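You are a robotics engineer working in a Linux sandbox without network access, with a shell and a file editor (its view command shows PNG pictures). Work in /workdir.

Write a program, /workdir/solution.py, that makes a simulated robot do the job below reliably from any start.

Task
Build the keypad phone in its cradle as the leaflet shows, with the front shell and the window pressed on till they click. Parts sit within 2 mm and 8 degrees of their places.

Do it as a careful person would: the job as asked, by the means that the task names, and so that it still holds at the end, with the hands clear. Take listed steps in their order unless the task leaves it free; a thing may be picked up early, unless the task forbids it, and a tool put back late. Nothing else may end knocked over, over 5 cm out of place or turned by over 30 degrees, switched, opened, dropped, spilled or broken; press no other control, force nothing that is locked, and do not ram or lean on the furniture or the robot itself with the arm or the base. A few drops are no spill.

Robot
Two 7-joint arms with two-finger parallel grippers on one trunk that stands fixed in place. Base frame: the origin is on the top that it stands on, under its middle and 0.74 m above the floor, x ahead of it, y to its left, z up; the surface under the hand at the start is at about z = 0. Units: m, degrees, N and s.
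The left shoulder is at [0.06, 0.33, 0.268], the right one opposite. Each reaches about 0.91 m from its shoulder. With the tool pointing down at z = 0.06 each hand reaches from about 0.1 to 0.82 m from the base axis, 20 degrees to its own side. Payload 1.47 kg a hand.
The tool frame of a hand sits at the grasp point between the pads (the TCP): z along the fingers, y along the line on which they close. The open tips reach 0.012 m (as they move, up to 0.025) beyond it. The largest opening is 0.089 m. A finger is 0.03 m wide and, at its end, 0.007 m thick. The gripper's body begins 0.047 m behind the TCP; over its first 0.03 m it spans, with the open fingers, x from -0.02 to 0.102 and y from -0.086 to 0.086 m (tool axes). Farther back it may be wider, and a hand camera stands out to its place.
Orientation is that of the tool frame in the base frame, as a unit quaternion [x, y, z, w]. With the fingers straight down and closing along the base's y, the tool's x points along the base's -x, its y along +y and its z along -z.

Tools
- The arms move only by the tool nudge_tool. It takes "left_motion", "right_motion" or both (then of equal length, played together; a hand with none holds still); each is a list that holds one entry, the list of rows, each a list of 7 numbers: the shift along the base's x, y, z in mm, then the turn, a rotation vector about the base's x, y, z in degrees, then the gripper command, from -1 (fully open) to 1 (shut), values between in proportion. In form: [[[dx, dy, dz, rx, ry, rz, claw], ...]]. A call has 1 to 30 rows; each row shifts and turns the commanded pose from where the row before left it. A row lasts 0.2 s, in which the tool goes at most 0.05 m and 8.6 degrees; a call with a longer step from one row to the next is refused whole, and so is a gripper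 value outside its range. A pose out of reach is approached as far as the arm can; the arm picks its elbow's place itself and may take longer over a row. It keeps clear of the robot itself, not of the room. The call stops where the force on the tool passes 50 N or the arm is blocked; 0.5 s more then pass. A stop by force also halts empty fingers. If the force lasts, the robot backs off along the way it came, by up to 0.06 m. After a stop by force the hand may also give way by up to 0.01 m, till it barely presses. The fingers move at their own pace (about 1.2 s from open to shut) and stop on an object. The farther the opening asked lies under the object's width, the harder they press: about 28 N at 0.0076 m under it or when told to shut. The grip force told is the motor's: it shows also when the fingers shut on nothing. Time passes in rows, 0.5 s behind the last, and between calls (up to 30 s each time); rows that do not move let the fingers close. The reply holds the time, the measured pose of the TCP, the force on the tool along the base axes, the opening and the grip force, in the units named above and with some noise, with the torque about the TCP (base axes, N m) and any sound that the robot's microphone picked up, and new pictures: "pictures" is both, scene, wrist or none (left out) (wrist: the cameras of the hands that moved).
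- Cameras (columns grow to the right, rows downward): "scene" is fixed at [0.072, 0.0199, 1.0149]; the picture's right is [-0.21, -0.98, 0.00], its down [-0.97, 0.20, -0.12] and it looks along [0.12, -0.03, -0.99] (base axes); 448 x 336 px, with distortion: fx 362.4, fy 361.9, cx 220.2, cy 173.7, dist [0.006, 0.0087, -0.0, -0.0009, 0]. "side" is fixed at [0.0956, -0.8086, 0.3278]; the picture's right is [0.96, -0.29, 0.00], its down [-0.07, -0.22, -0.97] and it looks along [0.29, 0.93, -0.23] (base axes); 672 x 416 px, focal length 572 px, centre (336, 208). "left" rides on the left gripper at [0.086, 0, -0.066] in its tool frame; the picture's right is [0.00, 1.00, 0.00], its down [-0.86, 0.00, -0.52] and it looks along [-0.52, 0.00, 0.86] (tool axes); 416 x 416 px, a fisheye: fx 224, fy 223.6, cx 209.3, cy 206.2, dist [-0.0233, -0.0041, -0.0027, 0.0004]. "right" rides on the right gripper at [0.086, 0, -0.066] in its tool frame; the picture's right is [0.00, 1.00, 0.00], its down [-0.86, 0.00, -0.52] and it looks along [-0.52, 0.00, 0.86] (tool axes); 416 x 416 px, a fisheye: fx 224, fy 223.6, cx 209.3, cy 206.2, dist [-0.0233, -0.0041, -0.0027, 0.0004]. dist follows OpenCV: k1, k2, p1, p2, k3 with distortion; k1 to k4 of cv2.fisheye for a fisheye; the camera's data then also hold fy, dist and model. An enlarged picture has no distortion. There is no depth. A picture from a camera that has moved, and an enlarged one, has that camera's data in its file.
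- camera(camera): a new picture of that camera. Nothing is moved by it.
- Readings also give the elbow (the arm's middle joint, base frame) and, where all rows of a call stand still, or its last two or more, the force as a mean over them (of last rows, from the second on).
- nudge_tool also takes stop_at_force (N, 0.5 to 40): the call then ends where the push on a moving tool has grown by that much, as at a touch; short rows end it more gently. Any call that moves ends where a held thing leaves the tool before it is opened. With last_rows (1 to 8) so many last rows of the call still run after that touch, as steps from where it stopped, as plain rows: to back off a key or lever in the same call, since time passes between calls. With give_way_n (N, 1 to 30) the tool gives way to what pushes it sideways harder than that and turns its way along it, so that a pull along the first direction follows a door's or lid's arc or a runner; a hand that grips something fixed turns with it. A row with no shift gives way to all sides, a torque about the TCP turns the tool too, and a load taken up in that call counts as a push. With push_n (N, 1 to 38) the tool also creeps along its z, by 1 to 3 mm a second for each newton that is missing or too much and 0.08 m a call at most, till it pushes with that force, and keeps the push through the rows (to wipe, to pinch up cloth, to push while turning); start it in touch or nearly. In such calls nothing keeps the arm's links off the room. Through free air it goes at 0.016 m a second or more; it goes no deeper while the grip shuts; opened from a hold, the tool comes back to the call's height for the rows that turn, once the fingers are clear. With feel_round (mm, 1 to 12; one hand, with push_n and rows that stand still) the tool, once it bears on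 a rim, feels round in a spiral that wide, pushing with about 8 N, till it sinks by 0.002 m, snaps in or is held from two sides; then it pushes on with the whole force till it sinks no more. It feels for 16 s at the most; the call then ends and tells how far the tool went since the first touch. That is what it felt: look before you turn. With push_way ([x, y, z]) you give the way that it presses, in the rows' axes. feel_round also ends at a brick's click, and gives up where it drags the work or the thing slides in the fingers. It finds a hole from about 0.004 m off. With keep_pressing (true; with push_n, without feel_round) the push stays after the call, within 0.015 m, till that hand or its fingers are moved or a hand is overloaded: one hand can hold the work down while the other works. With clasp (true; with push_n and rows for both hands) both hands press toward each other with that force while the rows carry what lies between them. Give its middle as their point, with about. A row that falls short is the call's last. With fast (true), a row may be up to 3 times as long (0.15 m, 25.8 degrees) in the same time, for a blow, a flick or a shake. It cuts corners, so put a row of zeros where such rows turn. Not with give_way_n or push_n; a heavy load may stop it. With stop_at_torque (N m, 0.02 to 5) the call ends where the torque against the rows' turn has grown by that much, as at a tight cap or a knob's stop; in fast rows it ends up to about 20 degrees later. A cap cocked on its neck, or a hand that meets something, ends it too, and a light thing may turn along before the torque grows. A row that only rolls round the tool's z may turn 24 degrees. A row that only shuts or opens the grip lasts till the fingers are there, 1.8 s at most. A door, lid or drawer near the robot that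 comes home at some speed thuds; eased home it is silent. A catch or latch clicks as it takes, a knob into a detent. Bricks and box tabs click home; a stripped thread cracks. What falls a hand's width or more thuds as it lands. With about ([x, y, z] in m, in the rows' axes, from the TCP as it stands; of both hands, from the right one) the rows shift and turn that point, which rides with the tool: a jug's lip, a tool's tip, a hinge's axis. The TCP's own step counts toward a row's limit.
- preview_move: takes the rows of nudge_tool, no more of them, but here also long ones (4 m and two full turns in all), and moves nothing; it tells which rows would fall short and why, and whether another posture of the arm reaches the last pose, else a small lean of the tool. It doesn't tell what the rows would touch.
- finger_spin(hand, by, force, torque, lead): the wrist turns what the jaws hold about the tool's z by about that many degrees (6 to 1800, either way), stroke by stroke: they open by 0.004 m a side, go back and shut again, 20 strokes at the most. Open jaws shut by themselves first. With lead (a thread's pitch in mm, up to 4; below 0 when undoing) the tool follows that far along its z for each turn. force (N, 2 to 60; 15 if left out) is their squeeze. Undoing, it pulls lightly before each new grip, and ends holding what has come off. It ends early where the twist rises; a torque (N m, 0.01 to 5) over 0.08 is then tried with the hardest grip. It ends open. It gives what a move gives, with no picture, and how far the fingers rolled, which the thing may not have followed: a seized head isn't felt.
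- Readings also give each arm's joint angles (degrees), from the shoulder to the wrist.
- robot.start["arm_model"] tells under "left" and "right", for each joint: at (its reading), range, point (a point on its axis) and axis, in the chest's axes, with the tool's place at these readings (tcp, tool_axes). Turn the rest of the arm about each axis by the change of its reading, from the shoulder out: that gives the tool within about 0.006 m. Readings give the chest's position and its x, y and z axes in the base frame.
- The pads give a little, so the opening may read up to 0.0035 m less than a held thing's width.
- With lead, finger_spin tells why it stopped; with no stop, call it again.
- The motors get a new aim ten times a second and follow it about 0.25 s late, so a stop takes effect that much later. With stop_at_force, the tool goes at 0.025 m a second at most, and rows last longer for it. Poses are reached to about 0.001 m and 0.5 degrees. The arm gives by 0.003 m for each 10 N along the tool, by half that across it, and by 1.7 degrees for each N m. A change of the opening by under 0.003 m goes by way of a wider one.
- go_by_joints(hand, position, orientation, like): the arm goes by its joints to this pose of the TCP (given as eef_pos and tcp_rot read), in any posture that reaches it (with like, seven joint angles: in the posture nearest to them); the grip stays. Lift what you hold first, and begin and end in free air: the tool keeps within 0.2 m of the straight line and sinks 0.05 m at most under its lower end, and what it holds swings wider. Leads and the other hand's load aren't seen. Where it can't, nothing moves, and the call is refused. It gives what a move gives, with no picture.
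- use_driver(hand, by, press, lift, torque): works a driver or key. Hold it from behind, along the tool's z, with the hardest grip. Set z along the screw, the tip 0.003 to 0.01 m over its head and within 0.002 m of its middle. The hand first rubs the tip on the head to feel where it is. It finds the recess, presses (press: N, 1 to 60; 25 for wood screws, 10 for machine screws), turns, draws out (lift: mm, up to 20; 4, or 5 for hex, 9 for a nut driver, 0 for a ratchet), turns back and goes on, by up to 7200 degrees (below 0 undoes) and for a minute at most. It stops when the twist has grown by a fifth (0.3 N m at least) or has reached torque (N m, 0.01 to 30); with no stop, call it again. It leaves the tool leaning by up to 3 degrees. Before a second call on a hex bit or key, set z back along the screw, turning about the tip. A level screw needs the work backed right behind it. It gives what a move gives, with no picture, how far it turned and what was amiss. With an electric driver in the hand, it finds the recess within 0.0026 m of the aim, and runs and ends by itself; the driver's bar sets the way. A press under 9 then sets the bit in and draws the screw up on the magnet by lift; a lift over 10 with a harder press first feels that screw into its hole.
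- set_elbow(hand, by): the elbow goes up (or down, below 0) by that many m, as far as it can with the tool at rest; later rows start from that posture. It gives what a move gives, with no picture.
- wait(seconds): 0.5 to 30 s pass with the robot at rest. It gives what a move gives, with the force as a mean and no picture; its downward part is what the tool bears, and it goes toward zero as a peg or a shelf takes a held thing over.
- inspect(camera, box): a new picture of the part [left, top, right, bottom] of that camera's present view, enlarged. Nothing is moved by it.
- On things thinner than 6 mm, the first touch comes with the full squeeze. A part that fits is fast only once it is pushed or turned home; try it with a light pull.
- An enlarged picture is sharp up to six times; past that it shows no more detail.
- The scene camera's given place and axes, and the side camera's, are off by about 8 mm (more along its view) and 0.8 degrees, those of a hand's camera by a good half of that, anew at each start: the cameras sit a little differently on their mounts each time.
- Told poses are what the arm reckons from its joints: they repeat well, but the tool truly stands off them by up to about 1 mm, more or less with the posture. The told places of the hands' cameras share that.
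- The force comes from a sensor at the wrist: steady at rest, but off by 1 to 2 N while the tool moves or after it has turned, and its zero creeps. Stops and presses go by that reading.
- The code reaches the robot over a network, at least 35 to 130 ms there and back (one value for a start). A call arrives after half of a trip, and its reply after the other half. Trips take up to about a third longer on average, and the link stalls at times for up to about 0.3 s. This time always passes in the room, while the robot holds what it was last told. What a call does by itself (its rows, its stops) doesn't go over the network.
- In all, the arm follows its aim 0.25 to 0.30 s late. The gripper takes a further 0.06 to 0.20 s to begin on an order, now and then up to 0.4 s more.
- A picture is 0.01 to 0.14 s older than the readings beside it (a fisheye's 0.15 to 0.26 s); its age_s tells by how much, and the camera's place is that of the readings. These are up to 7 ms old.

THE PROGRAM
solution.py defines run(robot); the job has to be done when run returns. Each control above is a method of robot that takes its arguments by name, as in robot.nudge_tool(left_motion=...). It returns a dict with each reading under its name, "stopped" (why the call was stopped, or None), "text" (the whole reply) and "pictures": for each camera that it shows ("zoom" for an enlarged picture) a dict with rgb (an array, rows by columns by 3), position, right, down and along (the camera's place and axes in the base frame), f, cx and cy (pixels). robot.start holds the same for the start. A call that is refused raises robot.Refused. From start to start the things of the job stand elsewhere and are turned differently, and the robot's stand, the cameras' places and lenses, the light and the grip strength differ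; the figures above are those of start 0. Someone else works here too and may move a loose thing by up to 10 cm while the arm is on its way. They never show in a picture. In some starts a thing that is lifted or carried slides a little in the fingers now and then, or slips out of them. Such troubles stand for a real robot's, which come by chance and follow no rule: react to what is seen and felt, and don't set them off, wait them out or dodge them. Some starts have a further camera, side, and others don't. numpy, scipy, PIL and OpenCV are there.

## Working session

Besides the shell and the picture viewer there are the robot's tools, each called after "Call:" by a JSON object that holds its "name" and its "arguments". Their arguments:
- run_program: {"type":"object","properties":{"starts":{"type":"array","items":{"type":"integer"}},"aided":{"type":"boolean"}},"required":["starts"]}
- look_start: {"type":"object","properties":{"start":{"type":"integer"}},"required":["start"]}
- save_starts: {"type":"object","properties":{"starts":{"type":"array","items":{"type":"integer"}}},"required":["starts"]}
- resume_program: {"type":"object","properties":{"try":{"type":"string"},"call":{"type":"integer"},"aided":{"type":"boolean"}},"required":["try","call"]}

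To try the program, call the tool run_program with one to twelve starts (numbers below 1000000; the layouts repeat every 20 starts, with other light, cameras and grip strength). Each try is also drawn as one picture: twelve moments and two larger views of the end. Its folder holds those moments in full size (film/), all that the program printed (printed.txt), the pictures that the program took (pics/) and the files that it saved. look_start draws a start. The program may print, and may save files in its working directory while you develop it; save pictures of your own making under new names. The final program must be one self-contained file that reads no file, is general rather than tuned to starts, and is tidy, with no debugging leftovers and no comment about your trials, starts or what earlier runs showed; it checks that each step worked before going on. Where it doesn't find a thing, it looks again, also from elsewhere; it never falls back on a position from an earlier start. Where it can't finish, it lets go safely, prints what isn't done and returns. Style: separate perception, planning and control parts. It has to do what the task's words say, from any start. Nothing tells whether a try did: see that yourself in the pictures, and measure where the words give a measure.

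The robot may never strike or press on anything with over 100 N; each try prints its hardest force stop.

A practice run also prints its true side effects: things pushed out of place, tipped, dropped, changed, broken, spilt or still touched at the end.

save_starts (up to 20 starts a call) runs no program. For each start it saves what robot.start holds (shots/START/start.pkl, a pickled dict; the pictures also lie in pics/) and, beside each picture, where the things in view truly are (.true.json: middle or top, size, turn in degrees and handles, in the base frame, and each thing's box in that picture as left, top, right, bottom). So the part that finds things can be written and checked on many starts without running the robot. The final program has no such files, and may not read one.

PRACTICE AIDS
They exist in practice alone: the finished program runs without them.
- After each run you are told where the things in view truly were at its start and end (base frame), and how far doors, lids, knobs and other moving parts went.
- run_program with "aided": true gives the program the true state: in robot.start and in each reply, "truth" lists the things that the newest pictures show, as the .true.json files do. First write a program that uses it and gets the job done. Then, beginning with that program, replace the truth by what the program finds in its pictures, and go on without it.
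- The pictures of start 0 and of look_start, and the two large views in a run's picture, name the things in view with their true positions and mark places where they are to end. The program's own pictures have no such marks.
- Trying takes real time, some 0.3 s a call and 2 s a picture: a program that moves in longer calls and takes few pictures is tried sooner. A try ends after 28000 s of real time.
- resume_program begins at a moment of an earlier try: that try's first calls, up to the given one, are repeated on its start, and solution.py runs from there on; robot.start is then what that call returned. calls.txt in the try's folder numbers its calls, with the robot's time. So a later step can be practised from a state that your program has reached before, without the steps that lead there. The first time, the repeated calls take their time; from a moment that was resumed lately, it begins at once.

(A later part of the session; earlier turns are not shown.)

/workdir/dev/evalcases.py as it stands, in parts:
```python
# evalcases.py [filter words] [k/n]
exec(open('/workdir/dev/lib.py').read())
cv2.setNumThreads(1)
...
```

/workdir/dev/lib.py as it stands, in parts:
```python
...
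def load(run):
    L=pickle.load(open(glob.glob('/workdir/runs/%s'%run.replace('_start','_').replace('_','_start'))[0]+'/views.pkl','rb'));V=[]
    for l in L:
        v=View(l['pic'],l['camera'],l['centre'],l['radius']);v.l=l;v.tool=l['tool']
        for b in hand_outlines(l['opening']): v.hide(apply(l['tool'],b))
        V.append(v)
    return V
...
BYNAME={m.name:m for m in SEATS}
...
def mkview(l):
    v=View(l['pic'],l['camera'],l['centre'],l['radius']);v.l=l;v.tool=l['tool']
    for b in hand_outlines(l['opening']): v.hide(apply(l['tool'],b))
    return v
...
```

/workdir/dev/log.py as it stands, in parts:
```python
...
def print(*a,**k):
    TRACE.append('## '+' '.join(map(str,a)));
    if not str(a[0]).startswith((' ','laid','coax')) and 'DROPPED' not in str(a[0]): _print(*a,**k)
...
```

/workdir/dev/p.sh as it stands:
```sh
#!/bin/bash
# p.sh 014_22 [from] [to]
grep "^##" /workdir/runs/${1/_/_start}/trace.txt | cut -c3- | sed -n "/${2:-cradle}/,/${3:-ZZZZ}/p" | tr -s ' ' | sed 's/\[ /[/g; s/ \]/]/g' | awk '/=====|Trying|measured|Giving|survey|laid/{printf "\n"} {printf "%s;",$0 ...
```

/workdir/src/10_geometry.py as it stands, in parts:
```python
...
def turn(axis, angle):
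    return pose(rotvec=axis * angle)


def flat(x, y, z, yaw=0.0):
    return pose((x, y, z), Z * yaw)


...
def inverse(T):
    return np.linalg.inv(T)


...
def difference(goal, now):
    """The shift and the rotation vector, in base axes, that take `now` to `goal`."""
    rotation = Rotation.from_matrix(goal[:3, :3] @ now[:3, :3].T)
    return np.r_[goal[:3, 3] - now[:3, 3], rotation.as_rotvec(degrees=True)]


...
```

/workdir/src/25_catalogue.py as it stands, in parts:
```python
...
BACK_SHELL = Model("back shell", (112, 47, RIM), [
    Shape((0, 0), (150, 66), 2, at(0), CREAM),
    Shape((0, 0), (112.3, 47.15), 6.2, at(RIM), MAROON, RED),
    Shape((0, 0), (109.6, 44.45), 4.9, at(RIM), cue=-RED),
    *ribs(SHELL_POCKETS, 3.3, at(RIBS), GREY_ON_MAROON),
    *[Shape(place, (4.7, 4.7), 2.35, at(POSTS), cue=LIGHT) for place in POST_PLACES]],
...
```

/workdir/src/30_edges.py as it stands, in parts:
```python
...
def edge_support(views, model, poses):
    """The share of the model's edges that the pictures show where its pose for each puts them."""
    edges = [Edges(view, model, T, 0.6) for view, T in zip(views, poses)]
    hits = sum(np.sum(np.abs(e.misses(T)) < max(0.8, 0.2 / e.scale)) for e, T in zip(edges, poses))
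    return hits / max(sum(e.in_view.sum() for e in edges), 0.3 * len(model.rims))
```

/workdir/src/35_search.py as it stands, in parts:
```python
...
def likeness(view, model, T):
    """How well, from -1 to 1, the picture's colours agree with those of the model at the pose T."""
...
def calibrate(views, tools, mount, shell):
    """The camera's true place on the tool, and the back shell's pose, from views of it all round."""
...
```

View /workdir/v/a.png

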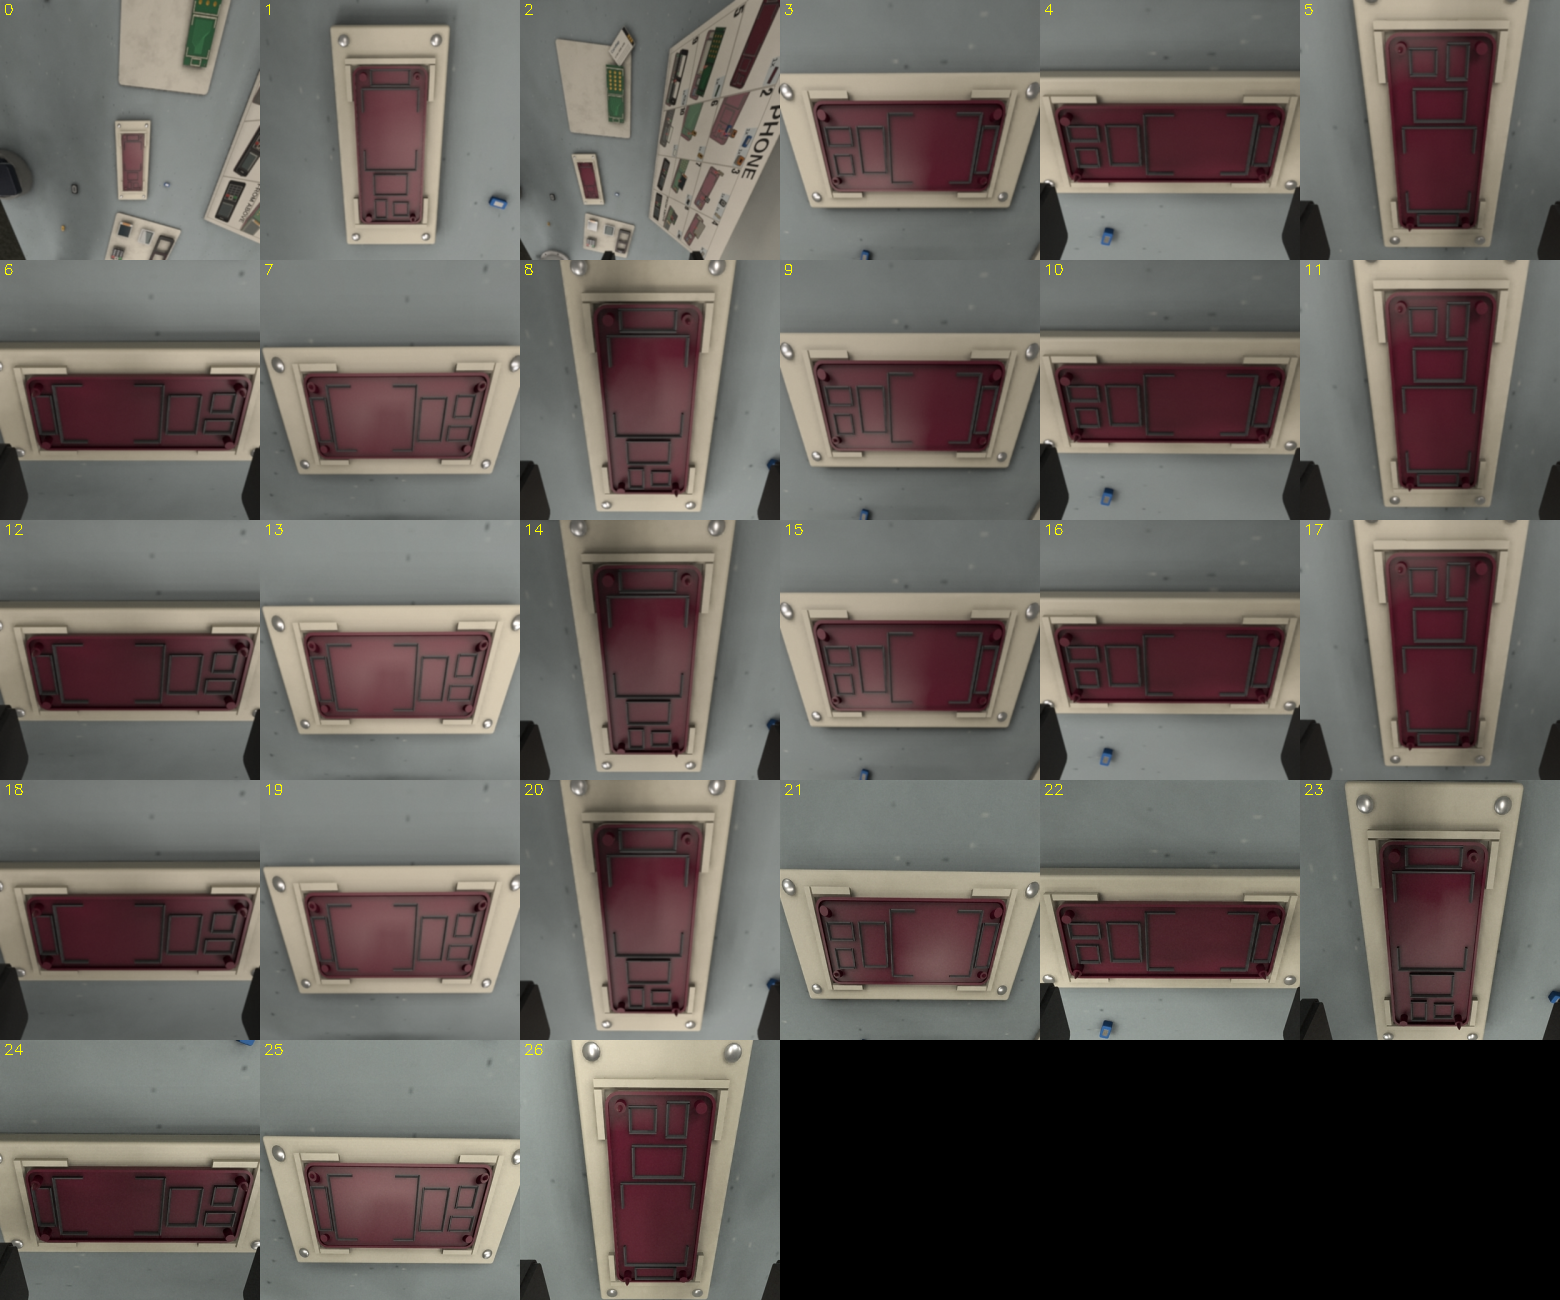

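```bash
cd /workdir && cat > dev/m_cal.py <<'E'
exec(open('/workdir/dev/lib.py').read())
import os
for d in sorted(glob.glob('/workdir/runs/01[89]_start*')+glob.glob('/workdir/runs/025_start*')):
    if not os.path.exists(d+'/views.pkl'): continue
    L=pickle.load(open(d+'/views.pkl','rb'))
    idx=[i for i,l in enumerate(L) if l['radius']==68]
    out=[]
    for side in('left','right'):
        ii=[i for i in idx if L[i]['side']==side][:6]
        if not ii: continue
        r=[]
        for yaw in(-90,90):
            V=[mkview(L[i]) for i in ii]
            mount=inverse(V[0].tool)@V[0].camera
            m,T,s=calibrate(V,[v.tool for v in V],mount,flat(*V[0].target,yaw))
            if yaw==-90:
                r.append('%.2f (flip %.2f, each %s)'%(s,edge_support(V,BACK_SHELL,[T@turn(Z,180)]*len(V)),np.array([edge_support([v],BACK_SHELL,[T]) for v in V])))
            else: r.append('wrong %.2f'%s)
        out.append(side[0]+' '+' '.join(r))
    print(d.split('/')[-1],' | '.join(out),flush=True)
E
timeout 560 python3 dev/m_cal.py
```

```text
018_start28 l 0.76 (flip 0.50, each [0.69 0.79 0.89 0.82 0.61]) wrong 0.52 | r 0.68 (flip 0.42, each [0.51 0.79 0.54 0.78 0.69 0.76]) wrong 0.44
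018_start36 l 0.69 (flip 0.43, each [0.63 0.76 0.74 0.73 0.66 0.63]) wrong 0.45 | r 0.66 (flip 0.44, each [0.73 0.65 0.52 0.68 0.63 0.74]) wrong 0.45
018_start37 l 0.78 (flip 0.50, each [0.88 0.78 0.69]) wrong 0.51 | r 0.77 (flip 0.47, each [0.86 0.66 0.7  0.84]) wrong 0.48
018_start38 l 0.74 (flip 0.48, each [0.67 0.81 0.85 0.76 0.65 0.69]) wrong 0.51 | r 0.71 (flip 0.45, each [0.84 0.79 0.59 0.77 0.52 0.74]) wrong 0.47
019_start21 l 0.81 (flip 0.52, each [0.81 0.86 0.89 0.77 0.82 0.72]) wrong 0.53 | r 0.75 (flip 0.49, each [0.73 0.78 0.66 0.76 0.7  0.85]) wrong 0.51
019_start24 l 0.67 (flip 0.45, each [0.63 0.72 0.74 0.69 0.66 0.57]) wrong 0.47 | r 0.71 (flip 0.46, each [0.66 0.76 0.6  0.76 0.67 0.83]) wrong 0.45
019_start25 l 0.64 (flip 0.41, each [0.63 0.63 0.71 0.68 0.63 0.58]) wrong 0.43 | r 0.72 (flip 0.45, each [0.74 0.89 0.66 0.67 0.67 0.71]) wrong 0.47
019_start27 l 0.69 (flip 0.43, each [0.44 0.83 0.76 0.81 0.62 0.7 ]) wrong 0.44 | r 0.63 (flip 0.39, each [0.63 0.67 0.52 0.65 0.68]) wrong 0.41
019_start30 l 0.80 (flip 0.53, each [0.77 0.89 0.91 0.91 0.74 0.57]) wrong 0.54 | r 0.71 (flip 0.43, each [0.8  0.83 0.62 0.89 0.35 0.78]) wrong 0.46
019_start31 l 0.75 (flip 0.47, each [0.78 0.85 0.71 0.81 0.71 0.67]) wrong 0.48 | r 0.69 (flip 0.41, each [0.61 0.72 0.6  0.76 0.76]) wrong 0.43
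019_start33 l 0.77 (flip 0.51, each [0.77 0.84 0.86 0.84 0.68 0.63]) wrong 0.53 | r 0.75 (flip 0.47, each [0.78 0.8  0.64 0.82 0.69 0.77]) wrong 0.49
019_start34 l 0.71 (flip 0.46, each [0.76 0.65 0.81 0.74 0.69 0.59]) wrong 0.47 | r 0.63 (flip 0.40, each [0.68 0.72 0.49 0.66 0.56 0.64]) wrong 0.40
019_start35 l 0.75 (flip 0.49, each [0.71 0.88 0.78 0.86 0.63 0.66]) wrong 0.51 | r 0.70 (flip 0.45, each [0.71 0.79 0.63 0.69 0.66 0.74]) wrong 0.46
019_start36 l 0.69 (flip 0.44, each [0.68 0.8  0.72 0.64 0.65 0.62]) wrong 0.45 | r 0.68 (flip 0.45, each [0.66 0.74 0.56 0.73 0.62 0.74]) wrong 0.46
019_start39 l 0.67 (flip 0.42, each [0.69 0.74 0.51 0.77 0.65 0.68]) wrong 0.44 | r 0.73 (flip 0.45, each [0.84 0.87 0.49 0.82 0.61 0.73]) wrong 0.47
019_start57 l 0.68 (flip 0.44, each [0.79 0.61 0.62]) wrong 0.46 | r 0.82 (flip 0.51, each [0.88 0.71 0.81 0.88]) wrong 0.52
025_start41 l 0.68 (flip 0.43, each [0.62 0.67 0.88 0.62 0.68 0.61]) wrong 0.43 | r 0.84 (flip 0.53, each [0.84 0.86 0.81 0.86 0.8  0.84]) wrong 0.54
025_start42 l 0.74 (flip 0.46, each [0.74 0.74 0.81 0.74 0.65]) wrong 0.49 | r 0.72 (flip 0.44, each [0.73 0.79 0.59 0.77 0.67 0.8 ]) wrong 0.46
025_start44 l 0.72 (flip 0.45, each [0.67 0.84 0.7  0.78 0.71 0.64]) wrong 0.47 | r 0.75 (flip 0.47, each [0.72 0.87 0.67 0.8  0.65 0.82]) wrong 0.48
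025_start47 l 0.66 (flip 0.40, each [0.67 0.73 0.68 0.65 0.64 0.59]) wrong 0.42 | r 0.67 (flip 0.43, each [0.75 0.69 0.57 0.67 0.7 ]) wrong 0.44
025_start49 l 0.76 (flip 0.50, each [0.6  0.83 0.87 0.83 0.69 0.74]) wrong 0.52 | r 0.73 (flip 0.48, each [0.72 0.81 0.72 0.76 0.64 0.73]) wrong 0.49
025_start53 l 0.61 (flip 0.40, each [0.57 0.71 0.62 0.65 0.61 0.52]) wrong 0.41 | r 0.81 (flip 0.52, each [0.82 0.92 0.74 0.82 0.74 0.85]) wrong 0.54
```

```bash
cd /workdir && cat > dev/m_inh.py <<'E'
exec(open('/workdir/dev/lib.py').read())
import os
out=[]
for d in sorted(glob.glob('/workdir/runs/01[89]_start*')+glob.glob('/workdir/runs/025_start*')):
    if not os.path.exists(d+'/views.pkl'): continue
    L=pickle.load(open(d+'/views.pkl','rb'));name=None
    for l in open(d+'/trace.txt'):
        g=re.match(r'## +===== ([a-z ]+) t=',l)
        if g: name=g[1]
        g=re.match(r'## +v(\d+) in hand (.*)',l)
        if g:
            i=int(g[1]);f=L[i].get('fits')
            if f: out.append((d.split('/')[-1],i,name,g[2],L[i]))
pickle.dump(out,open('/workdir/dev/inhand.pkl','wb'))
print(len(out))
for run,i,name,txt,l in out:
    v=mkview(l);m=BYNAME[name];_,G,T=l['fits'][0]
    s=float(txt.split()[0]);d=difference(inverse(v.tool)@T,inverse(v.tool)@G)
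    if s<0.65 or np.linalg.norm(d[:3])>1 or abs(d[3:]).max()>2: print(run,i,name,txt,'like exp %.2f fit %.2f'%(likeness(v,m,G),likeness(v,m,T)))
E
timeout 560 python3 dev/m_inh.py | tr -s ' '
```

```text
180
019_start24 56 camera module 1.00 [ 1.4 -0. -0.2 0.1 0.1 0.5] TRUE 301,-24,37 y180 t0 exp [300.3 -23.6 38.2] like exp 0.28 fit 0.57
019_start33 64 loudspeaker 0.94 [ 1.3 -0. -0. 0. 0.9 0.7] TRUE 293,-4,39 y-91 t0 exp [292. -3.9 39.9] like exp -0.06 fit 0.77
019_start33 118 battery 0.45 [-7.1 0.4 0. -0.1 0.5 1.2] TRUE 293,35,39 y90 t1 exp [292.6 34.8 40. ] like exp -0.39 fit 0.43
019_start35 61 camera module 0.44 [-2. 0.2 -0.1 -0.2 -0.1 -1.5] TRUE 301,-124,39 y180 t0 exp [ 300.6 -124.1 38.5] like exp 0.44 fit 0.25
019_start36 161 key mat 0.76 [-1.1 1.1 0.3 0.8 0.7 -0.3] TRUE 243,-5,40 y-90 t2 exp [244. -4.3 39.4] like exp 0.49 fit 0.44
025_start44 75 camera module 0.52 [-2.2 0. 0.3 0.1 0. 0.5] TRUE 301,-24,38 y90 t0 exp [300.9 -24.1 38.2] like exp 0.47 fit 0.27
025_start53 115 camera module 0.52 [-2.1 0.1 0.3 -0. -0.1 -0.1] TRUE 301,-24,38 y-90 t0 exp [301.2 -24. 38.3] like exp 0.44 fit 0.26
025_start53 119 camera module 0.53 [-1.9 0.1 0.3 0. 0.1 0. ] TRUE 301,-24,39 y-90 t1 exp [301.2 -23.5 38.8] like exp 0.42 fit 0.28
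025_start53 158 loudspeaker 0.97 [-0.4 0.1 -0. -0.3 0.5 2.2] TRUE 293,-3,39 y-89 t3 exp [293.1 -3.1 39.6] like exp 0.83 fit 0.91
```

```bash
cd /workdir && W=700 dev/p.sh 025_53 "= camera" "= loud" | tail -12; sed -n '/v119 in hand/,/= loud/p' runs/025_start53/trace.txt | cut -c1-150 | grep -v go_by | head -70; W=500 dev/p.sh 025_44 "= camera" "= loud" | tail -6;  W=500 dev/p.sh 019_35 "= camera" "= loud" | tail -6
```

```text
 laid down camera module;
 v113 measured camera module right 1.00 [212.8 22.9 0.] y23.7 t0.0 TRUE 212,22,3 y114 t0; plan right cost 5.7 w9 bite 4.0 drop 3.4 off 9 tilt 8 270 ; touch 0.6; v114 confirm 1.00 [0.1 0. -0.2]; feel True [-0. 0.2 0.1]; settle False 3 [0.1 0.3 0.2]; grip 8.8 19N ; v115 in hand 0.52 [-2.1 0.1 0.3 -0. -0.1 -0.1] TRUE 301,-24,38 y-90 t0 exp [301.2 -24. 38.3]; feel True [0.2 0.1 4.1];
 laid down camera module;
 v117 measured camera module right 1.00 [212.5 22.8 0.] y23.0 t0.0 TRUE 212,23,3 y113 t0; plan right cost 5.7 w9 bite 4.0 drop 3.4 off 9 tilt 8 270 ; touch 0.5; v118 confirm 1.00 [0.4 0.2 0.]; settle False 1 [-0.4 -0.3 0.1]; grip 8.8 16N ; v119 in hand 0.53 [-1.9 0.1 0.3 0. 0.1 0.] TRUE 301,-24,39 y-90 t1 exp [301.2 -23.5 38.8]; v120 seat 0.84 [-0.2 -0.1 0.]; settle False 3 [-0.1 -0.1 0.3]; v121 confirm 0.71 [-1.1 -0.2 0.3]; touch 1.1; v122 seat 0.77 [0.1 0.4 0.]; v123 confirm 0.74 [1.1 1.5 2.9]; PRESSED 0.73 0; off [-1.1 -1.5 -2.9]; ! the camera module does not sit in its seat;
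 Trying again: the camera module does not sit in its seat.;
 v125 measured camera module right 1.00 [303.3 -23.4 16.] y0.7 t14.4 TRUE 302,-23,17 y-89 t14; coax camera module [-2.2 0. -2.1 0.1 14.4 -0.7]; touch -1.5; v126 confirm 0.76 [0.8 1. 2.]; touch 1.3; v127 seat 0.77 [0.1 -0.3 -0.]; v128 confirm 0.76 [0.9 1.3 3.5]; PRESSED 0.83 0; off [-0.9 -1.3 -3.5]; ! the camera module does not sit in its seat;
 Trying again: the camera module does not sit in its seat.;
 v130 measured camera module right 1.00 [303. -24. 15.8] y1.4 t14.1 TRUE 302,-24,17 y-89 t14; coax camera module [-1.9 0.3 -2. 0.4 14.1 -1.4]; touch -1.5; v131 confirm 0.80 [0.4 1.6 2.7]; touch 1.4; v132 seat 0.78 [-0.2 0.2 0.]; v133 confirm 0.77 [0.9 1.5 2.8]; PRESSED 0.83 0; off [-0.9 -1.5 -2.8]; ! the camera module does not sit in its seat;
 Trying again: the camera module does not sit in its seat.;
 v135 measured camera module right 1.00 [303.1 -23.5 15.6] y0.8 t13.6 TRUE 302,-23,17 y-89 t14; coax camera module [-2.1 -0. -1.7 0. 13.6 -0.8]; touch -0.9; v136 confirm 0.76 [0.2 0.9 2.6]; touch 1.3; v137 seat 0.78 [-0. 0.2 0.1]; v138 confirm 0.79 [0.7 1.3 2.9]; PRESSED 0.73 0; off [-0.7 -1.3 -2.9]; done TRUE 302,-23,17 y-89 t13;
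 ===== loudspeaker t=773 real 1041;

##    v119 in hand 0.53 [-1.9  0.1  0.3  0.   0.1  0. ] TRUE 301,-24,39 y-90 t1 exp [301.2 -23.5  38.8]
##    v120 seat 0.84 [-0.2 -0.1  0. ]
638 r nudge [  1.7   0.  -15.7] {'stop_at_force': 3} pos [296.5 -23.6  47.6] F [0.1, 0.2, 0.2] open 8.8/3.0 g16  
638 r nudge [ 0.  0. -3.] {'stop_at_force': 3} pos [296.4 -23.6  44.3] F [-0.1, 0.2, -0.1] open 8.8/3.0 g16  
640 r nudge [ 0.3 -0.   0. ] {'stop_at_force': 4} pos [296.6 -23.7  44.8] F [-1.4, 0.1, 0.7] open 8.8/3.0 g16  
641 r nudge [ 0.2  0.  -0.3] {'stop_at_force': 4} pos [296.8 -23.7  44.6] F [-1.9, -0.5, 2.1] open 8.8/3.0 g16  
##    settle False 3 [-0.1 -0.1  0.3]
642 r nudge [0. 0. 0.]  pos [296.9 -23.9  43.9] F [-0.9, -1.4, 0.9] open 13.5/13.0 g0  
644 r nudge [ 0.   0.  19.1]  pos [297.2 -23.7  63.5] F [0.2, -0.2, 0.1] open 13.3/13.0 g0  
##    v121 confirm 0.71 [-1.1 -0.2  0.3]
647 r nudge [0. 0. 0.]  pos [297.1 -23.8  63.2] F [0.1, -0.2, 0.1] open 0.0/0.6 g21  
651 r nudge [  0.    0.  -15.7] {'stop_at_force': 3} pos [299.2 -23.7  47.4] F [0.0, 0.2, 0.3] open 0.0/0.6 g21  
653 r nudge [ 0.   0.  -7.5] {'stop_at_force': 3} pos [299.1 -23.4  44.4] F [-0.3, 0.1, 0.6] open 0.0/0.6 g22 stopped in row 7 (right hand): the force
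##    touch 1.1
655 r nudge [0. 0. 0.] {'push_n': 8} pos [299.4 -23.3  44. ] F [-0.3, -2.5, 7.5] open 0.0/0.6 g20  
656 r nudge [ 0.  0. 19.]  pos [298.8 -23.8  60.1] F [0.0, -0.2, -0.2] open 0.0/0.6 g21  
659 r nudge [0. 0. 0.]  pos [298.8 -24.   59.8] F [0.0, -0.1, -0.2] open 60.3/60.0 g0  
##    v122 seat 0.77 [0.1 0.4 0. ]
##    v123 confirm 0.74 [1.1 1.5 2.9]
##    PRESSED 0.73 0
##    off [-1.1 -1.5 -2.9]
##    ! the camera module does not sit in its seat
## Trying again: the camera module does not sit in its seat.
662 r nudge [0. 0. 0.]  pos [298.8 -24.   59.8] F [-0.1, 0.0, -0.2] open 64.5/64.3 g0  
662 r nudge [0.  0.  3.2]  pos [298.9 -24.1  62.6] F [-0.1, -0.2, -0.4] open 64.5/64.3 g0  
665 r nudge [0. 0. 0.]  pos [301.9  93.2  83.6] F [-0.1, 0.1, -0.2] open 60.3/60.0 g0  
##    v125 measured camera module right 1.00  [303.3 -23.4  16. ] y0.7 t14.4 TRUE 302,-23,17 y-89 t14
## coax camera module [-2.2  0.  -2.1  0.1 14.4 -0.7]
673 r nudge [0. 0. 0.]  pos [302.  -23.9  83.5] F [-0.3, 0.1, -0.2] open 0.0/0.6 g18  
676 r nudge [  0.    0.  -12.7] {'stop_at_force': 3} pos [300.1 -23.1  50.4] F [0.0, 0.0, 0.2] open 0.0/0.6 g19  
678 r nudge [ 0.   0.  -7.5] {'stop_at_force': 3} pos [300.1 -23.4  44.8] F [-0.2, -0.2, 0.2] open 0.0/0.6 g18 stopped in row 8 (right hand): the forc
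##    touch -1.5
680 r nudge [-3.  0.  0.] {'push_n': 4} pos [297.9 -22.7  44.2] F [0.6, 0.8, 0.8] open 0.0/0.6 g18  
682 r nudge [ 0.   0.  18.8]  pos [296.3 -23.3  61.5] F [-0.2, 0.0, -0.5] open 0.0/0.6 g18  
684 r nudge [0. 0. 0.]  pos [296.9 -23.8  62.2] F [0.1, 0.1, -0.3] open 59.5/60.0 g0  
##    v126 confirm 0.76 [0.8 1.  2. ]
688 r nudge [0. 0. 0.]  pos [296.9 -23.7  62.2] F [0.0, 0.1, -0.4] open 0.0/0.6 g23  
690 r nudge [  0.    0.  -15.7] {'stop_at_force': 3} pos [299.3 -23.3  46.9] F [0.1, 0.1, 0.3] open 0.0/0.6 g22  
692 r nudge [ 0.   0.  -7.5] {'stop_at_force': 3} pos [299.7 -22.8  44.6] F [-0.2, 0.0, 0.5] open 0.0/0.6 g23 stopped in row 7 (right hand): the force
##    touch 1.3
694 r nudge [0. 0. 0.] {'push_n': 8} pos [299.5 -22.8  44.1] F [-1.0, -0.9, 7.6] open 0.0/0.6 g22  
695 r nudge [ 0.   0.  18.9]  pos [299.1 -23.7  59.6] F [0.1, 0.1, -0.1] open 0.0/0.6 g22  
696 r nudge [0.  0.  3.4]  pos [299.2 -23.5  62.4] F [-0.1, -0.1, -0.3] open 0.0/0.6 g23  
698 r nudge [0. 0. 0.]  pos [299.3 -23.4  62.4] F [0.0, 0.0, -0.3] open 59.5/60.0 g0  
##    v127 seat 0.77 [ 0.1 -0.3 -0. ]
##    v128 confirm 0.76 [0.9 1.3 3.5]
##    PRESSED 0.83 0
##    off [-0.9 -1.3 -3.5]
##    ! the camera module does not sit in its seat
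## Trying again: the camera module does not sit in its seat.
701 r nudge [0. 0. 0.]  pos [299.3 -23.5  62.3] F [0.0, -0.2, -0.3] open 63.7/63.5 g0  
704 r nudge [0. 0. 0.]  pos [301.8  92.4  84. ] F [0.0, -0.2, -0.2] open 59.5/60.0 g0  
##    v130 measured camera module right 1.00  [303.  -24.   15.8] y1.4 t14.1 TRUE 302,-24,17 y-89 t14
## coax camera module [-1.9  0.3 -2.   0.4 14.1 -1.4]
710 r nudge [0. 0. 0.]  pos [301.6 -24.4  83.9] F [0.0, 0.2, -0.2] open 0.0/0.6 g20  
712 r nudge [  0.    0.  -12.9] {'stop_at_force': 3} pos [299.5 -24.   50. ] F [0.0, 0.0, 0.0] open 0.0/0.6 g20  
715 r nudge [ 0.   0.  -7.5] {'stop_at_force': 3} pos [299.8 -24.   44.6] F [-0.1, 0.0, 0.3] open 0.0/0.6 g20 stopped in row 8 (right hand): the force
##    touch -1.5
717 r nudge [-2.7  0.4  0. ] {'push_n': 4} pos [298.2 -22.9  43.9] F [1.4, -1.9, 6.5] open 0.0/0.6 g20  
718 r nudge [ 0.   0.  19.1]  pos [297.  -23.8  62.2] F [0.1, 0.0, 0.0] open 0.0/0.6 g20  
721 r nudge [0. 0. 0.]  pos [297.1 -23.6  62.3] F [0.0, -0.2, -0.1] open 60.1/60.0 g0  
##    v131 confirm 0.80 [0.4 1.6 2.7]
724 r nudge [0. 0. 0.]  pos [297.1 -23.6  62.2] F [-0.1, -0.2, 0.0] open 0.0/0.6 g16  
727 r nudge [  0.    0.  -15.7] {'stop_at_force': 3} pos [299.1 -23.7  46.8] F [0.4, 0.0, 0.3] open 0.0/0.6 g16  
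728 r nudge [ 0.   0.  -7.5] {'stop_at_force': 3} pos [299.3 -23.4  44.7] F [-0.1, 0.0, 0.2] open 0.0/0.6 g16 stopped in row 6 (right hand): the force
##    touch 1.4
731 r nudge [0. 0. 0.] {'push_n': 8} pos [299.7 -23.3  44.1] F [-2.0, -2.6, 8.1] open 0.0/0.6 g16  
732 r nudge [ 0.   0.  18.9]  pos [299.2 -23.7  60.2] F [-0.2, 0.0, -0.3] open 0.0/0.6 g16  
734 r nudge [0. 0. 0.]  pos [299.2 -23.6  59.9] F [-0.2, 0.1, -0.4] open 59.5/60.0 g0  
##    v132 seat 0.78 [-0.2  0.2  0. ]
 v61 measured camera module right 0.25 -0.72/-0.65 NONE near [273. 85. 8.] TRUE 257,130,3 y-32 t0;
 v73 measured camera module right 1.00 [256.4 129.5 0.] y57.6 t0.0 TRUE 257,130,3 y-32 t0; plan right cost 5.7 w9 bite 4.0 drop 3.4 off 9 tilt 8 270 ; touch -0.0; v74 confirm 1.00 [0.3 0.1 0.]; settle False 1 [-0.2 0.1 0.2]; grip 8.8 20N ; v75 in hand 0.52 [-2.2 0. 0.3 0.1 0. 0.5] TRUE 301,-24,38 y90 t0 exp [300.9 -24.1 38.2]; feel True [-0.4 0.4 4.];
 laid down camera module;
 v77 measured camera module right 1.00 [255.8 129.3 0.] y56.8 t0.0 TRUE 256,130,3 y-33 t0; plan right cost 5.7 w9 bite 4.0 drop 3.4 off 9 tilt 8 270 ; touch -0.0; v78 confirm 1.00 [0.4 0.8 0.2]; settle False 1 [0.4 0.5 0.3]; grip 8.8 20N ; v79 in hand 0.75 [-0.6 -0. 0.1 0.1 -0.1 0.5] TRUE 301,-24,39 y90 t1 exp [300.5 -24.2 38.5]; v80 seat 0.78 [0.2 0.1 -0.1]; settle False 1 [-0.2 -0. -0.1]; v81 confirm 1.00 [-0.5 -0.1 -1.6]; touch -0.2; v82 seat 0.66 [0. 0. 0.]; v83 confirm 1.00 [-0.1 -0.3 -1.7]
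 ===== loudspeaker t=425 real 747;

 Trying again: the right arm cannot get past the robot itself.; ! go_by_joints was refused: it found no way there; n; creep right [186.3 202.6 69.8] y0.0 t179.9 [130.8 149.7 92.4] y-14.8 t165.0; ! go_by_joints was refused: it found no way there; n; ! the right arm cannot get past the robot itself; ! go_by_joints was refused: it found no way there; n; creep right [151.3 172. 76.5] y-53.1 t173.6 [67.6 204.2 111.3] y75.0 t165.0; ! go_by_joints was refused: it found no way there; n; ! the right arm 
 v56 measured camera module right 1.00 [74.9 231.8 0.] y58.9 t0.0 TRUE 75,232,3 y149 t0; plan right cost 15.8 w9 bite 4.0 drop 0.0 off 12 tilt 22 None; ! go_by_joints was refused: it found no way there; n; creep right [103.7 200.6 65.4] y137.6 t158.0 [72.9 233.7 63.] y136.9 t158.0; ! go_by_joints was refused: it found no way there; n; crept [-2. -0. 2. 1. -1. -0. 0.]; v57 confirm 1.00 [-0.2 0.1 -0.1]; feel True [0.7 0. 1.4]; grip 9.2 21N ; feel True [-0. 0.3 4.1];
 laid down camera module;
 v59 measured camera module right 1.00 [212.9 -79.6 0.] y47.4 t0.0 TRUE 213,-79,3 y137 t0; plan right cost 5.7 w9 bite 4.0 drop 3.4 off 9 tilt 8 180; touch 0.2; v60 confirm 1.00 [-0.3 0.4 0.1]; settle False 3 [-0.1 -0. -0.1]; grip 8.7 21N ; v61 in hand 0.44 [-2. 0.2 -0.1 -0.2 -0.1 -1.5] TRUE 301,-124,39 y180 t0 exp [300.6 -124.1 38.5]; v62 seat 0.76 [-0.3 -0.2 0.]; settle False 1 [-0.1 -0.1 0.1]; v63 confirm 1.00 [-0. -0.3 0.4]; touch -0.1; v64 seat 0.75 [0.1 0. 0.]; v65 confirm 1.00 [-0.5 0.3 0
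 ===== loudspeaker t=394 real 879;
```

```bash
cd /workdir && python3 - <<'E'
import glob,re,collections,numpy as np
H=collections.defaultdict(list)
for d in sorted(glob.glob('/workdir/runs/01[89]_start*')+glob.glob('/workdir/runs/025_start*')):
    try: lines=open(d+'/trace.txt').read().split('\n')
    except: continue
    for i,l in enumerate(lines):
        g=re.match(r'## +===== ([a-z ]+) t=',l)
        if g: name=g[1]
        g=re.match(r'## +PRESSED (\S+)',l)
        if g:
            o=re.match(r'## +off \[(.*)\]',lines[i+1])
            H[name].append((float(g[1]),np.array(o[1].split(),float) if o else np.full(3,np.nan),d[-11:]))
for n,v in H.items():
    h=np.array([x[0] for x in v]);o=np.array([np.hypot(*x[1][:2]) for x in v])
    print(n,len(v),'h',np.sort(h).round(1).tolist(),'\n    off',np.sort(o).round(1)[-8:].tolist())
E
```

```text
vibration motor 21 h [-0.3, -0.3, -0.2, -0.1, -0.1, -0.0, -0.0, -0.0, -0.0, 0.0, 0.1, 0.1, 0.1, 0.1, 0.1, 0.2, 0.3, 0.3, 0.3, 0.3, 0.6] 
    off [0.4, 0.5, 0.6, 0.6, 0.7, 0.8, 1.1, 1.1]
camera module 25 h [-0.4, -0.3, -0.2, -0.2, -0.2, -0.1, -0.1, -0.0, -0.0, -0.0, -0.0, -0.0, 0.0, 0.1, 0.1, 0.2, 0.2, 0.2, 0.2, 0.4, 0.7, 0.7, 0.8, 0.8, 1.6] 
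    off [0.8, 0.8, 0.8, 1.5, 1.6, 1.7, 1.9, nan]
loudspeaker 19 h [-0.4, -0.3, -0.2, -0.2, -0.2, -0.2, -0.1, -0.1, -0.1, -0.1, -0.1, -0.1, -0.0, 0.1, 0.1, 0.1, 0.1, 0.1, 0.2] 
    off [0.3, 0.3, 0.4, 0.4, 0.4, 0.4, 0.6, 0.6]
antenna block 19 h [-0.3, -0.2, -0.2, -0.2, -0.2, -0.1, -0.1, -0.1, -0.1, -0.0, -0.0, -0.0, 0.1, 0.1, 0.1, 0.1, 0.2, 0.2, 0.3] 
    off [0.4, 0.4, 0.4, 0.5, 0.5, 0.6, 0.7, 0.8]
battery 18 h [0.0, 0.1, 0.1, 0.3, 0.3, 0.3, 0.3, 0.3, 0.3, 0.4, 0.4, 0.4, 0.4, 0.5, 0.5, 0.5, 0.6, 1.6] 
    off [0.4, 0.5, 0.5, 0.6, 0.6, 0.6, 0.7, nan]
main board 14 h [-0.2, -0.0, -0.0, 0.1, 0.1, 0.1, 0.2, 0.2, 0.2, 0.2, 0.3, 0.3, 0.4, 0.5] 
    off [0.2, 0.3, 0.3, 0.4, 0.4, 0.4, 0.5, 0.6]
earpiece 13 h [-0.7, -0.4, -0.4, -0.4, -0.3, -0.3, -0.2, -0.2, -0.2, -0.2, -0.1, -0.1, 0.1] 
    off [0.3, 0.3, 0.3, 0.4, 0.5, 0.5, 0.5, 0.6]
display 14 h [-0.3, -0.2, -0.1, -0.1, -0.1, -0.0, -0.0, -0.0, -0.0, -0.0, 0.1, 0.2, 0.3, 0.4] 
    off [0.3, 0.4, 0.4, 0.4, 0.5, 0.5, 0.5, 0.6]
key mat 16 h [-0.3, -0.2, -0.2, -0.1, -0.1, -0.1, -0.1, 0.0, 0.0, 0.1, 0.1, 0.3, 0.8, 1.0, 1.3, 1.3] 
    off [0.5, 0.5, 0.5, 0.7, 0.9, nan, nan, nan]
front shell 15 h [-1.4, -0.6, -0.4, -0.4, -0.4, -0.4, -0.4, -0.2, -0.2, -0.2, -0.2, -0.2, 0.0, 0.0, 0.4] 
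    off [0.5, 0.6, 0.6, 1.0, 1.1, 1.2, 1.2, nan]
display window 14 h [-0.2, -0.1, -0.1, -0.1, -0.1, -0.1, -0.1, 0.0, 0.0, 0.0, 0.0, 0.1, 0.4, 0.7] 
    off [0.7, 0.7, 0.7, 0.8, 0.8, 0.8, 0.8, 1.1]
```

```bash
cd /workdir && for f in runs/01[4-9]_*/trace.txt runs/025*/trace.txt; do grep "^##" $f | awk -v f=$(basename $(dirname $f)) '/coax/{printf "\n%s %s", f, $0; c=1} c&&/touch|confirm|PRESSED|off|done|!/{printf "%s", $0} /done|!/{c=0}' ; done | tr -s ' ' | sed 's/##//g; s/v[0-9]* confirm/c/g' | cut -c1-260
```

```text
015_start21  coax camera module [ -0.4 -1.6 -1.7 -12.8 -0.2 1.4] touch -0.8 c 0.73 [-0.1 -1.3 -1.9] touch 1.9 c 0.61 [ 0.4 -0.2 -3.8] PRESSED 1.27 0
015_start21  coax camera module [ -0.4 -1.2 -1.5 -12.6 0.1 2.6] touch -0.3 c 0.73 [ 0.8 -1.4 -2.3] touch 1.9 c 0.61 [ 0.5 -0.2 -3.4] PRESSED 1.77 0
015_start21  coax camera module [ -0.7 -1.2 -1.9 -12.8 -0. 2.5] touch -0.8 c 0.73 [ 0.5 -1.2 -2.7] touch 1.6 c 1.00 [-0.2 -0.8 -0.1] PRESSED -0.23 0 off [0.2 0.8 0.1] done TRUE 300,-125,16 y0 t0
015_start23  coax battery [-1.3 0.3 -1.4 0.1 3. 1.4] touch 0.3 c 0.79 [ 0.1 -0.2 0. ] touch 0.6 c 0.87 [ 0.5 -0.2 -0.1] PRESSED 0.5 0 off [-0.5 0.2 0.1] done TRUE 244,134,16 y-90 t0
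015_start30  coax loudspeaker [-0.6 -1.3 -1.8 -7.5 -0.1 2. ] touch -0.9 c 0.84 [-1. -1.1 -0.8] touch -0.1 c 0.67 [-0.1 0.2 -1. ] PRESSED -0.13 0 off [ 0.1 -0.2 1. ] done TRUE 293,-4,16 y90 t0
015_start30  coax battery [-0.1 -2.2 -0.8 0. 0. -0.3] touch 1.1 c 0.81 [ 0.3 -0.7 -0.1] touch 0.5 c 0.84 [ 0.4 -0.6 -0.1] PRESSED 0.5 0 off [-0.4 0.6 0.1] done TRUE 294,35,16 y-90 t0
018_start28  coax front shell [ 1. -0.5 0. 0. 0. -0.3] touch -0.2 c 0.80 [ 0.1 -0.1 0.2] touch -0.3 c 0.77 [-0.1 -0.4 0.2] PRESSED -0.35 1 off [ 0.1 0.4 -0.2] done TRUE 293,120,22 y-90 t0
019_start25  coax display window [ 0.1 -1.1 -0.7 0. 0. 0.8] touch 0.0 c 0.97 [ 0.6 0.6 -0.7] touch 0.0 c 0.97 [ 0. 0.7 -0.7] PRESSED 0.04 1 off [-0. -0.7 0.7] done TRUE 293,-2,28 y89 t0
019_start27  coax camera module [-0.1 0.9 0. 0. 0. 0.9] touch -0.0 c 1.00 [-1. 0.2 -0.2] touch -0.0 c 1.00 [-0.2 0.5 -0.4] PRESSED -0.03 0 off [ 0.2 -0.5 0.4] done TRUE 250,-124,16 y180 t0
019_start57  coax vibration motor [-1. 0.6 -0.8 -1.1 8.2 -0.2] touch -0.5 c 0.46 [-1.1 -0.2 0.2] touch 0.6 c 0.43 [ 0.3 0. -0. ] PRESSED 0.57 0 off [-0.3 -0. 0. ] done TRUE 286,276,16 y90 t0
025_start41  coax vibration motor [-0.9 0.4 -0.7 4.1 12.8 -0.4] ! the fingers did not meet the vibration motor
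025_start41  coax vibration motor [ 1.5 0.8 -0.7 5.3 -12.3 0.4] touch -2.0 c 0.71 [-0.4 -0.8 0.2] touch -0.3 c 0.71 [-0.1 -0.8 -0.4] PRESSED -0.27 0 off [0.1 0.8 0.4] done TRUE 285,-125,16 y90 t0
025_start42  coax battery [ 2.1 3.6 -2.9 3.8 3.3 14.2] touch -0.2 c 0.42 [ 1.6 -0.9 -2.9] touch 1.9 c 0.42 [ 1.6 -1.2 -2.6] PRESSED 1.6 0 ! the battery does not sit in its seat
025_start42  coax battery [-2. -0.2 -1.6 -0.2 3.5 1.9] touch -0.5 c 0.83 [-0.9 -0.1 0.1] touch 0.3 c 0.81 [-0.4 0.1 0.1] PRESSED 0.3 0 off [ 0.4 -0.1 -0.1] done TRUE 292,136,16 y-90 t0
025_start42  coax key mat [-0.3 -0.4 -1.5 0. 0. 0.2] touch -0.4 c 0.90 [ 0. -0.8 -0.2] touch 1.1 c 0.91 [ 0.3 -0. -0.3] PRESSED 1.32 0 ! the key mat does not sit in its seat
025_start42  coax key mat [-0.6 -0.1 -1.5 0. 0. 0.3] touch -0.2 c 0.88 [ 0.1 -0.2 0.1] touch 1.1 c 0.90 [ 0.2 -0. -0.1] PRESSED 1.32 0 ! the key mat does not sit in its seat
025_start42  coax key mat [-0.3 -0.2 -1.5 0. 0. 0.1] touch -0.3 c 0.89 [ 0.3 0. -0.1] touch 1.0 c 0.94 [ 0.4 0. -0.2] PRESSED 0.82 0 off [-0.4 -0. 0.2] done TRUE 294,145,25 y-90 t2
025_start53  coax vibration motor [ 1.4 -0.1 -0.7 0.2 -14.9 -0.1] touch -1.2 c 0.55 [0.4 0.2 0.6] touch 0.3 c 0.66 [ 0.4 -0.1 -0.5] PRESSED 0.33 0 off [-0.4 0.1 0.5] done TRUE 286,-23,16 y-90 t0
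025_start53  coax camera module [-2.2 0. -2.1 0.1 14.4 -0.7] touch -1.5 c 0.76 [0.8 1. 2. ] touch 1.3 c 0.76 [0.9 1.3 3.5] PRESSED 0.83 0 off [-0.9 -1.3 -3.5] ! the camera module does not sit in its seat
025_start53  coax camera module [-1.9 0.3 -2. 0.4 14.1 -1.4] touch -1.5 c 0.80 [0.4 1.6 2.7] touch 1.4 c 0.77 [0.9 1.5 2.8] PRESSED 0.83 0 off [-0.9 -1.5 -2.8] ! the camera module does not sit in its seat
025_start53  coax camera module [-2.1 -0. -1.7 0. 13.6 -0.8] touch -0.9 c 0.76 [0.2 0.9 2.6] touch 1.3 c 0.79 [0.7 1.3 2.9] PRESSED 0.73 0 off [-0.7 -1.3 -2.9] done TRUE 302,-23,17 y-89 t13
```

```bash
cd /workdir && W=620 dev/p.sh 025_42 "= batt" "= main" | tail -5;  W=620 dev/p.sh 025_42 "= key" "= front" | tail -12
```

```text
 v180 measured battery right 0.88 [291.6 131.8 17.6] y-104.6 t5.0 TRUE 290,132,19 y-104 t5; coax battery [2.1 3.6 -2.9 3.8 3.3 14.2]; touch -0.2; v181 confirm 0.42 [1.6 -0.9 -2.9]; touch 1.9; v182 seat 0.64 [0.4 -0. 0.1]; v183 confirm 0.42 [1.6 -1.2 -2.6]; PRESSED 1.6 0; ! the battery does not sit in its seat;
 Trying again: the battery does not sit in its seat.;
 v185 measured battery right 0.94 [296.2 135.6 16.3] y-92.2 t3.5 TRUE 295,135,17 y-92 t3; coax battery [-2. -0.2 -1.6 -0.2 3.5 1.9]; touch -0.5; v186 confirm 0.83 [-0.9 -0.1 0.1]; touch 0.3; v187 seat 0.59 [-0.4 0.1 0.]; v188 confirm 0.81 [-0.4 0.1 0.1]; PRESSED 0.3 0; off [0.4 -0.1 -0.1]; done TRUE 292,136,16 y-90 t0;
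 ===== main board t=938 real 1301;

 v490 measured key mat right 0.74 [258.9 -193.7 12.] y-65.5 t0.0 TRUE 258,-193,15 y-65 t0; plan right cost 0.0 w33 bite 4.2 drop 0.0 off 0 tilt 0 0 ; touch 0.8; v491 confirm 0.80 [-0.5 0.4 -0.1]; settle False 2 [-0.4 0. 0.]; grip 32.6 16N ; ! key mat DROPPED;
 Trying again: key mat DROPPED.;
 v493 measured key mat right 0.15 NONE near [302. -49. 8.] TRUE 301,-89,18 y-74 t2;
 v505 measured key mat right 0.76 [302.2 -88.8 14.] y-74.2 t0.0 TRUE 301,-89,18 y-74 t2; plan right cost 2.3 w39 bite 4.2 drop 1.8 off 0 tilt 0 0 ; touch 2.2; v506 confirm 0.67 [-0.5 0. -0.2]; settle False 1 [0.2 -0.1 -0.1]; grip 39.1 15N ; v507 in hand 0.87 [0.5 0.1 0. 0. 0.5 0.3] TRUE 294,144,39 y-90 t3 exp [295.1 144.4 40.9]; v508 seat 0.59 [-0.1 0.3 -0.]; settle False 1 [0.1 0.2 0.3]; v509 confirm 0.88 [1.2 -0.1 -0.2]; touch 1.2; v510 seat 0.66 [1.2 0.4 -0.2]; v511 confirm 0.89 [0.2 -0. -0.3]; PRESSED 1.02 0; ! the key mat does not sit in its seat;
 Trying again: the key mat does not sit in its seat.;
 v513 measured key mat right 0.85 [296. 146.3 23.1] y-90.6 t0.0 TRUE 295,146,25 y-90 t2; coax key mat [-0.3 -0.4 -1.5 0. 0. 0.2]; touch -0.4; v514 confirm 0.90 [0. -0.8 -0.2]; touch 1.1; v515 seat 0.68 [-0.8 -0.8 -0.1]; v516 confirm 0.91 [0.3 -0. -0.3]; PRESSED 1.32 0; ! the key mat does not sit in its seat;
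 Trying again: the key mat does not sit in its seat.;
 v518 measured key mat right 0.82 [295.6 145.1 23.1] y-90.7 t0.0 TRUE 294,144,25 y-90 t2; coax key mat [-0.6 -0.1 -1.5 0. 0. 0.3]; touch -0.2; v519 confirm 0.88 [0.1 -0.2 0.1]; touch 1.1; v520 seat 0.67 [-0.1 0.3 0.2]; v521 confirm 0.90 [0.2 -0. -0.1]; PRESSED 1.32 0; ! the key mat does not sit in its seat;
 Trying again: the key mat does not sit in its seat.;
 v523 measured key mat right 0.82 [295.1 145.6 23.1] y-90.3 t0.0 TRUE 294,145,25 y-90 t2; coax key mat [-0.3 -0.2 -1.5 0. 0. 0.1]; touch -0.3; v524 confirm 0.89 [0.3 0. -0.1]; touch 1.0; v525 seat 0.58 [0.3 0.1 0.]; v526 confirm 0.94 [0.4 0. -0.2]; PRESSED 0.82 0; off [-0.4 -0. 0.2]; done TRUE 294,145,25 y-90 t2;
 ===== front shell t=2327 real 3050;
```

```bash
cd /workdir && W=330 dev/p.sh 025_42 "= earp" "= display" | awk 'NR<7 || !/NONE near/' | head -24; W=520 dev/p.sh 025_41 "= ante" "= batt" | head -16
```

```text
 ===== earpiece t=1106 real 1474;
 v207 measured earpiece left 0.77 [233.3 39.7 0.] y60.1 t0.0 TRUE 233,40,2 y60 t0; plan left cost 2.3 w6 bite 3.7 drop 1.8 off 0 tilt 0 0 ; touch 0.5; v208 confirm 1.00 [-0.2 -0.2 -0.2]; feel True [0.4 -0.1 0.1]; settle False 3 [0.3 0.2 0.2]; grip 6.1 5N ; ! earpiece DROPPED;
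 Trying again: earpiece DROPPED.;
 v210 measured earpiece left 0.40 NONE near [313. 78. 8.] TRUE 287,36,7 y93 t101;
 v223 measured earpiece left 0.38 -0.58/-0.60 NONE near [288. 36. 5.] TRUE 287,36,7 y93 t101;
 v467 measured display right 0.80 [222.5 -116.1 12.] y-65.5 t0.0 TRUE 222,-116,14 y-65 t0; plan right cost 10.0 w35 bite 4.2 drop 0.0 off -0 tilt 0 None ; v468 confirm 0.86 [0.6 -0.1 -0.2]; feel False [-0. 0. 0.6]; grip 34.7 16N ; ! display DROPPED;
 Trying again: display DROPPED.;
 v470 measured display right 0.78 [235.7 -114.1 12.5] y-62.9 t20.9 TRUE 235,-114,14 y-63 t21; plan right cost 10.6 w41 bite 4.2 drop 0.0 off 0 tilt 21 None ; v471 confirm 0.70 [-0.3 0.1 0.]; feel False [-0.1 0.4 0.1]; grip 40.8 16N ; ! the right arm has no clear way;
 Trying again: the right arm has no clear way.; feel True [-0.4 0. 19.6];
 v473 measured display right 0.74 [235.4 -113.7 12.2] y-63.2 t20.5 TRUE 235,-114,14 y-63 t21; plan right cost 10.6 w41 bite 4.2 drop 0.0 off 0 tilt 21 None ; v474 confirm 0.72 [0. -0.1 -0.1]; feel False [0.4 -0.4 0.1]; grip 40.8 15N ; ! the right arm has no clear way;
 Trying again: the right arm has no clear way.; feel True [-0.2 -0.9 19.4];
 v476 measured display right 0.73 [234.6 -114.6 12.7] y-63.4 t21.5 TRUE 235,-115,14 y-63 t22; plan right cost 10.6 w41 bite 4.2 drop 0.0 off -0 tilt 21 None ; v477 confirm 0.71 [0.1 -0.3 -0.]; feel False [-0.1 0.3 -0.7]; grip 40.8 16N ; ! the right arm has no clear way; FAILED the right arm has no clear way TRUE 287,36,7 y93 t10
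 ===== display t=2026 real 2704;


 ===== antenna block t=697 real 1028;
 v116 measured antenna block left 0.98 [276.3 154.6 5.] y68.2 t0.0 TRUE 277,154,8 y-112 t0; plan left cost 2.3 w7 bite 4.2 drop 2.3 off 0 tilt 0 0 ; touch -0.1; v117 confirm 1.00 [-0.4 -0.5 0.1]; settle False 1 [-0.2 -0.4 0.2]; grip 7.3 7N ; ! antenna block DROPPED;
 Trying again: antenna block DROPPED.;
 v118 measured antenna block left 0.00 NONE near [280. 81. 8.] TRUE 250,101,7 y76 t158;
 v130 measured antenna block left -0.73 -0.73 NONE near [271. 1. 5.] TRUE 250,101,7 y76 t158;
 v132 measured antenna block left -0.68 -0.68 NONE near [314. 1. 5.] TRUE 250,101,7 y76 t158;
 v134 measured antenna block left -0.64 -0.68 NONE near [250. 108. 5.] TRUE 250,101,7 y76 t158;
 v146 measured antenna block left -0.62 -0.63 NONE near [259. 0. 5.] TRUE 250,101,7 y76 t158;
 v148 measured antenna block left -0.70 -0.74 NONE near [249. 86. 5.] TRUE 250,101,7 y76 t158;
 v149 measured antenna block left 0.00 NONE near [247. 68. 5.] TRUE 250,101,7 y76 t158;
 v161 measured antenna block left -0.64 -0.63 NONE near [255. -13. 5.] TRUE 250,101,7 y76 t158;
 v163 measured antenna block right 0.33 NONE near [301. -364. 5.] TRUE 250,101,7 y76 t158;
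 v166 measured antenna block right 0.27 -0.44/-0.45 NONE near [319. -226. 5.] TRUE 250,101,7 y76 t158;
 v179 measured antenna block right 0.42 -0.72/-0.72 NONE near [380. 74. 5.] TRUE 250,101,7 y76 t158;
 v181 measured antenna block left -0.37 -0.35 NONE near [518. 250. 5.] TRUE 250,101,7 y76 t158;
```

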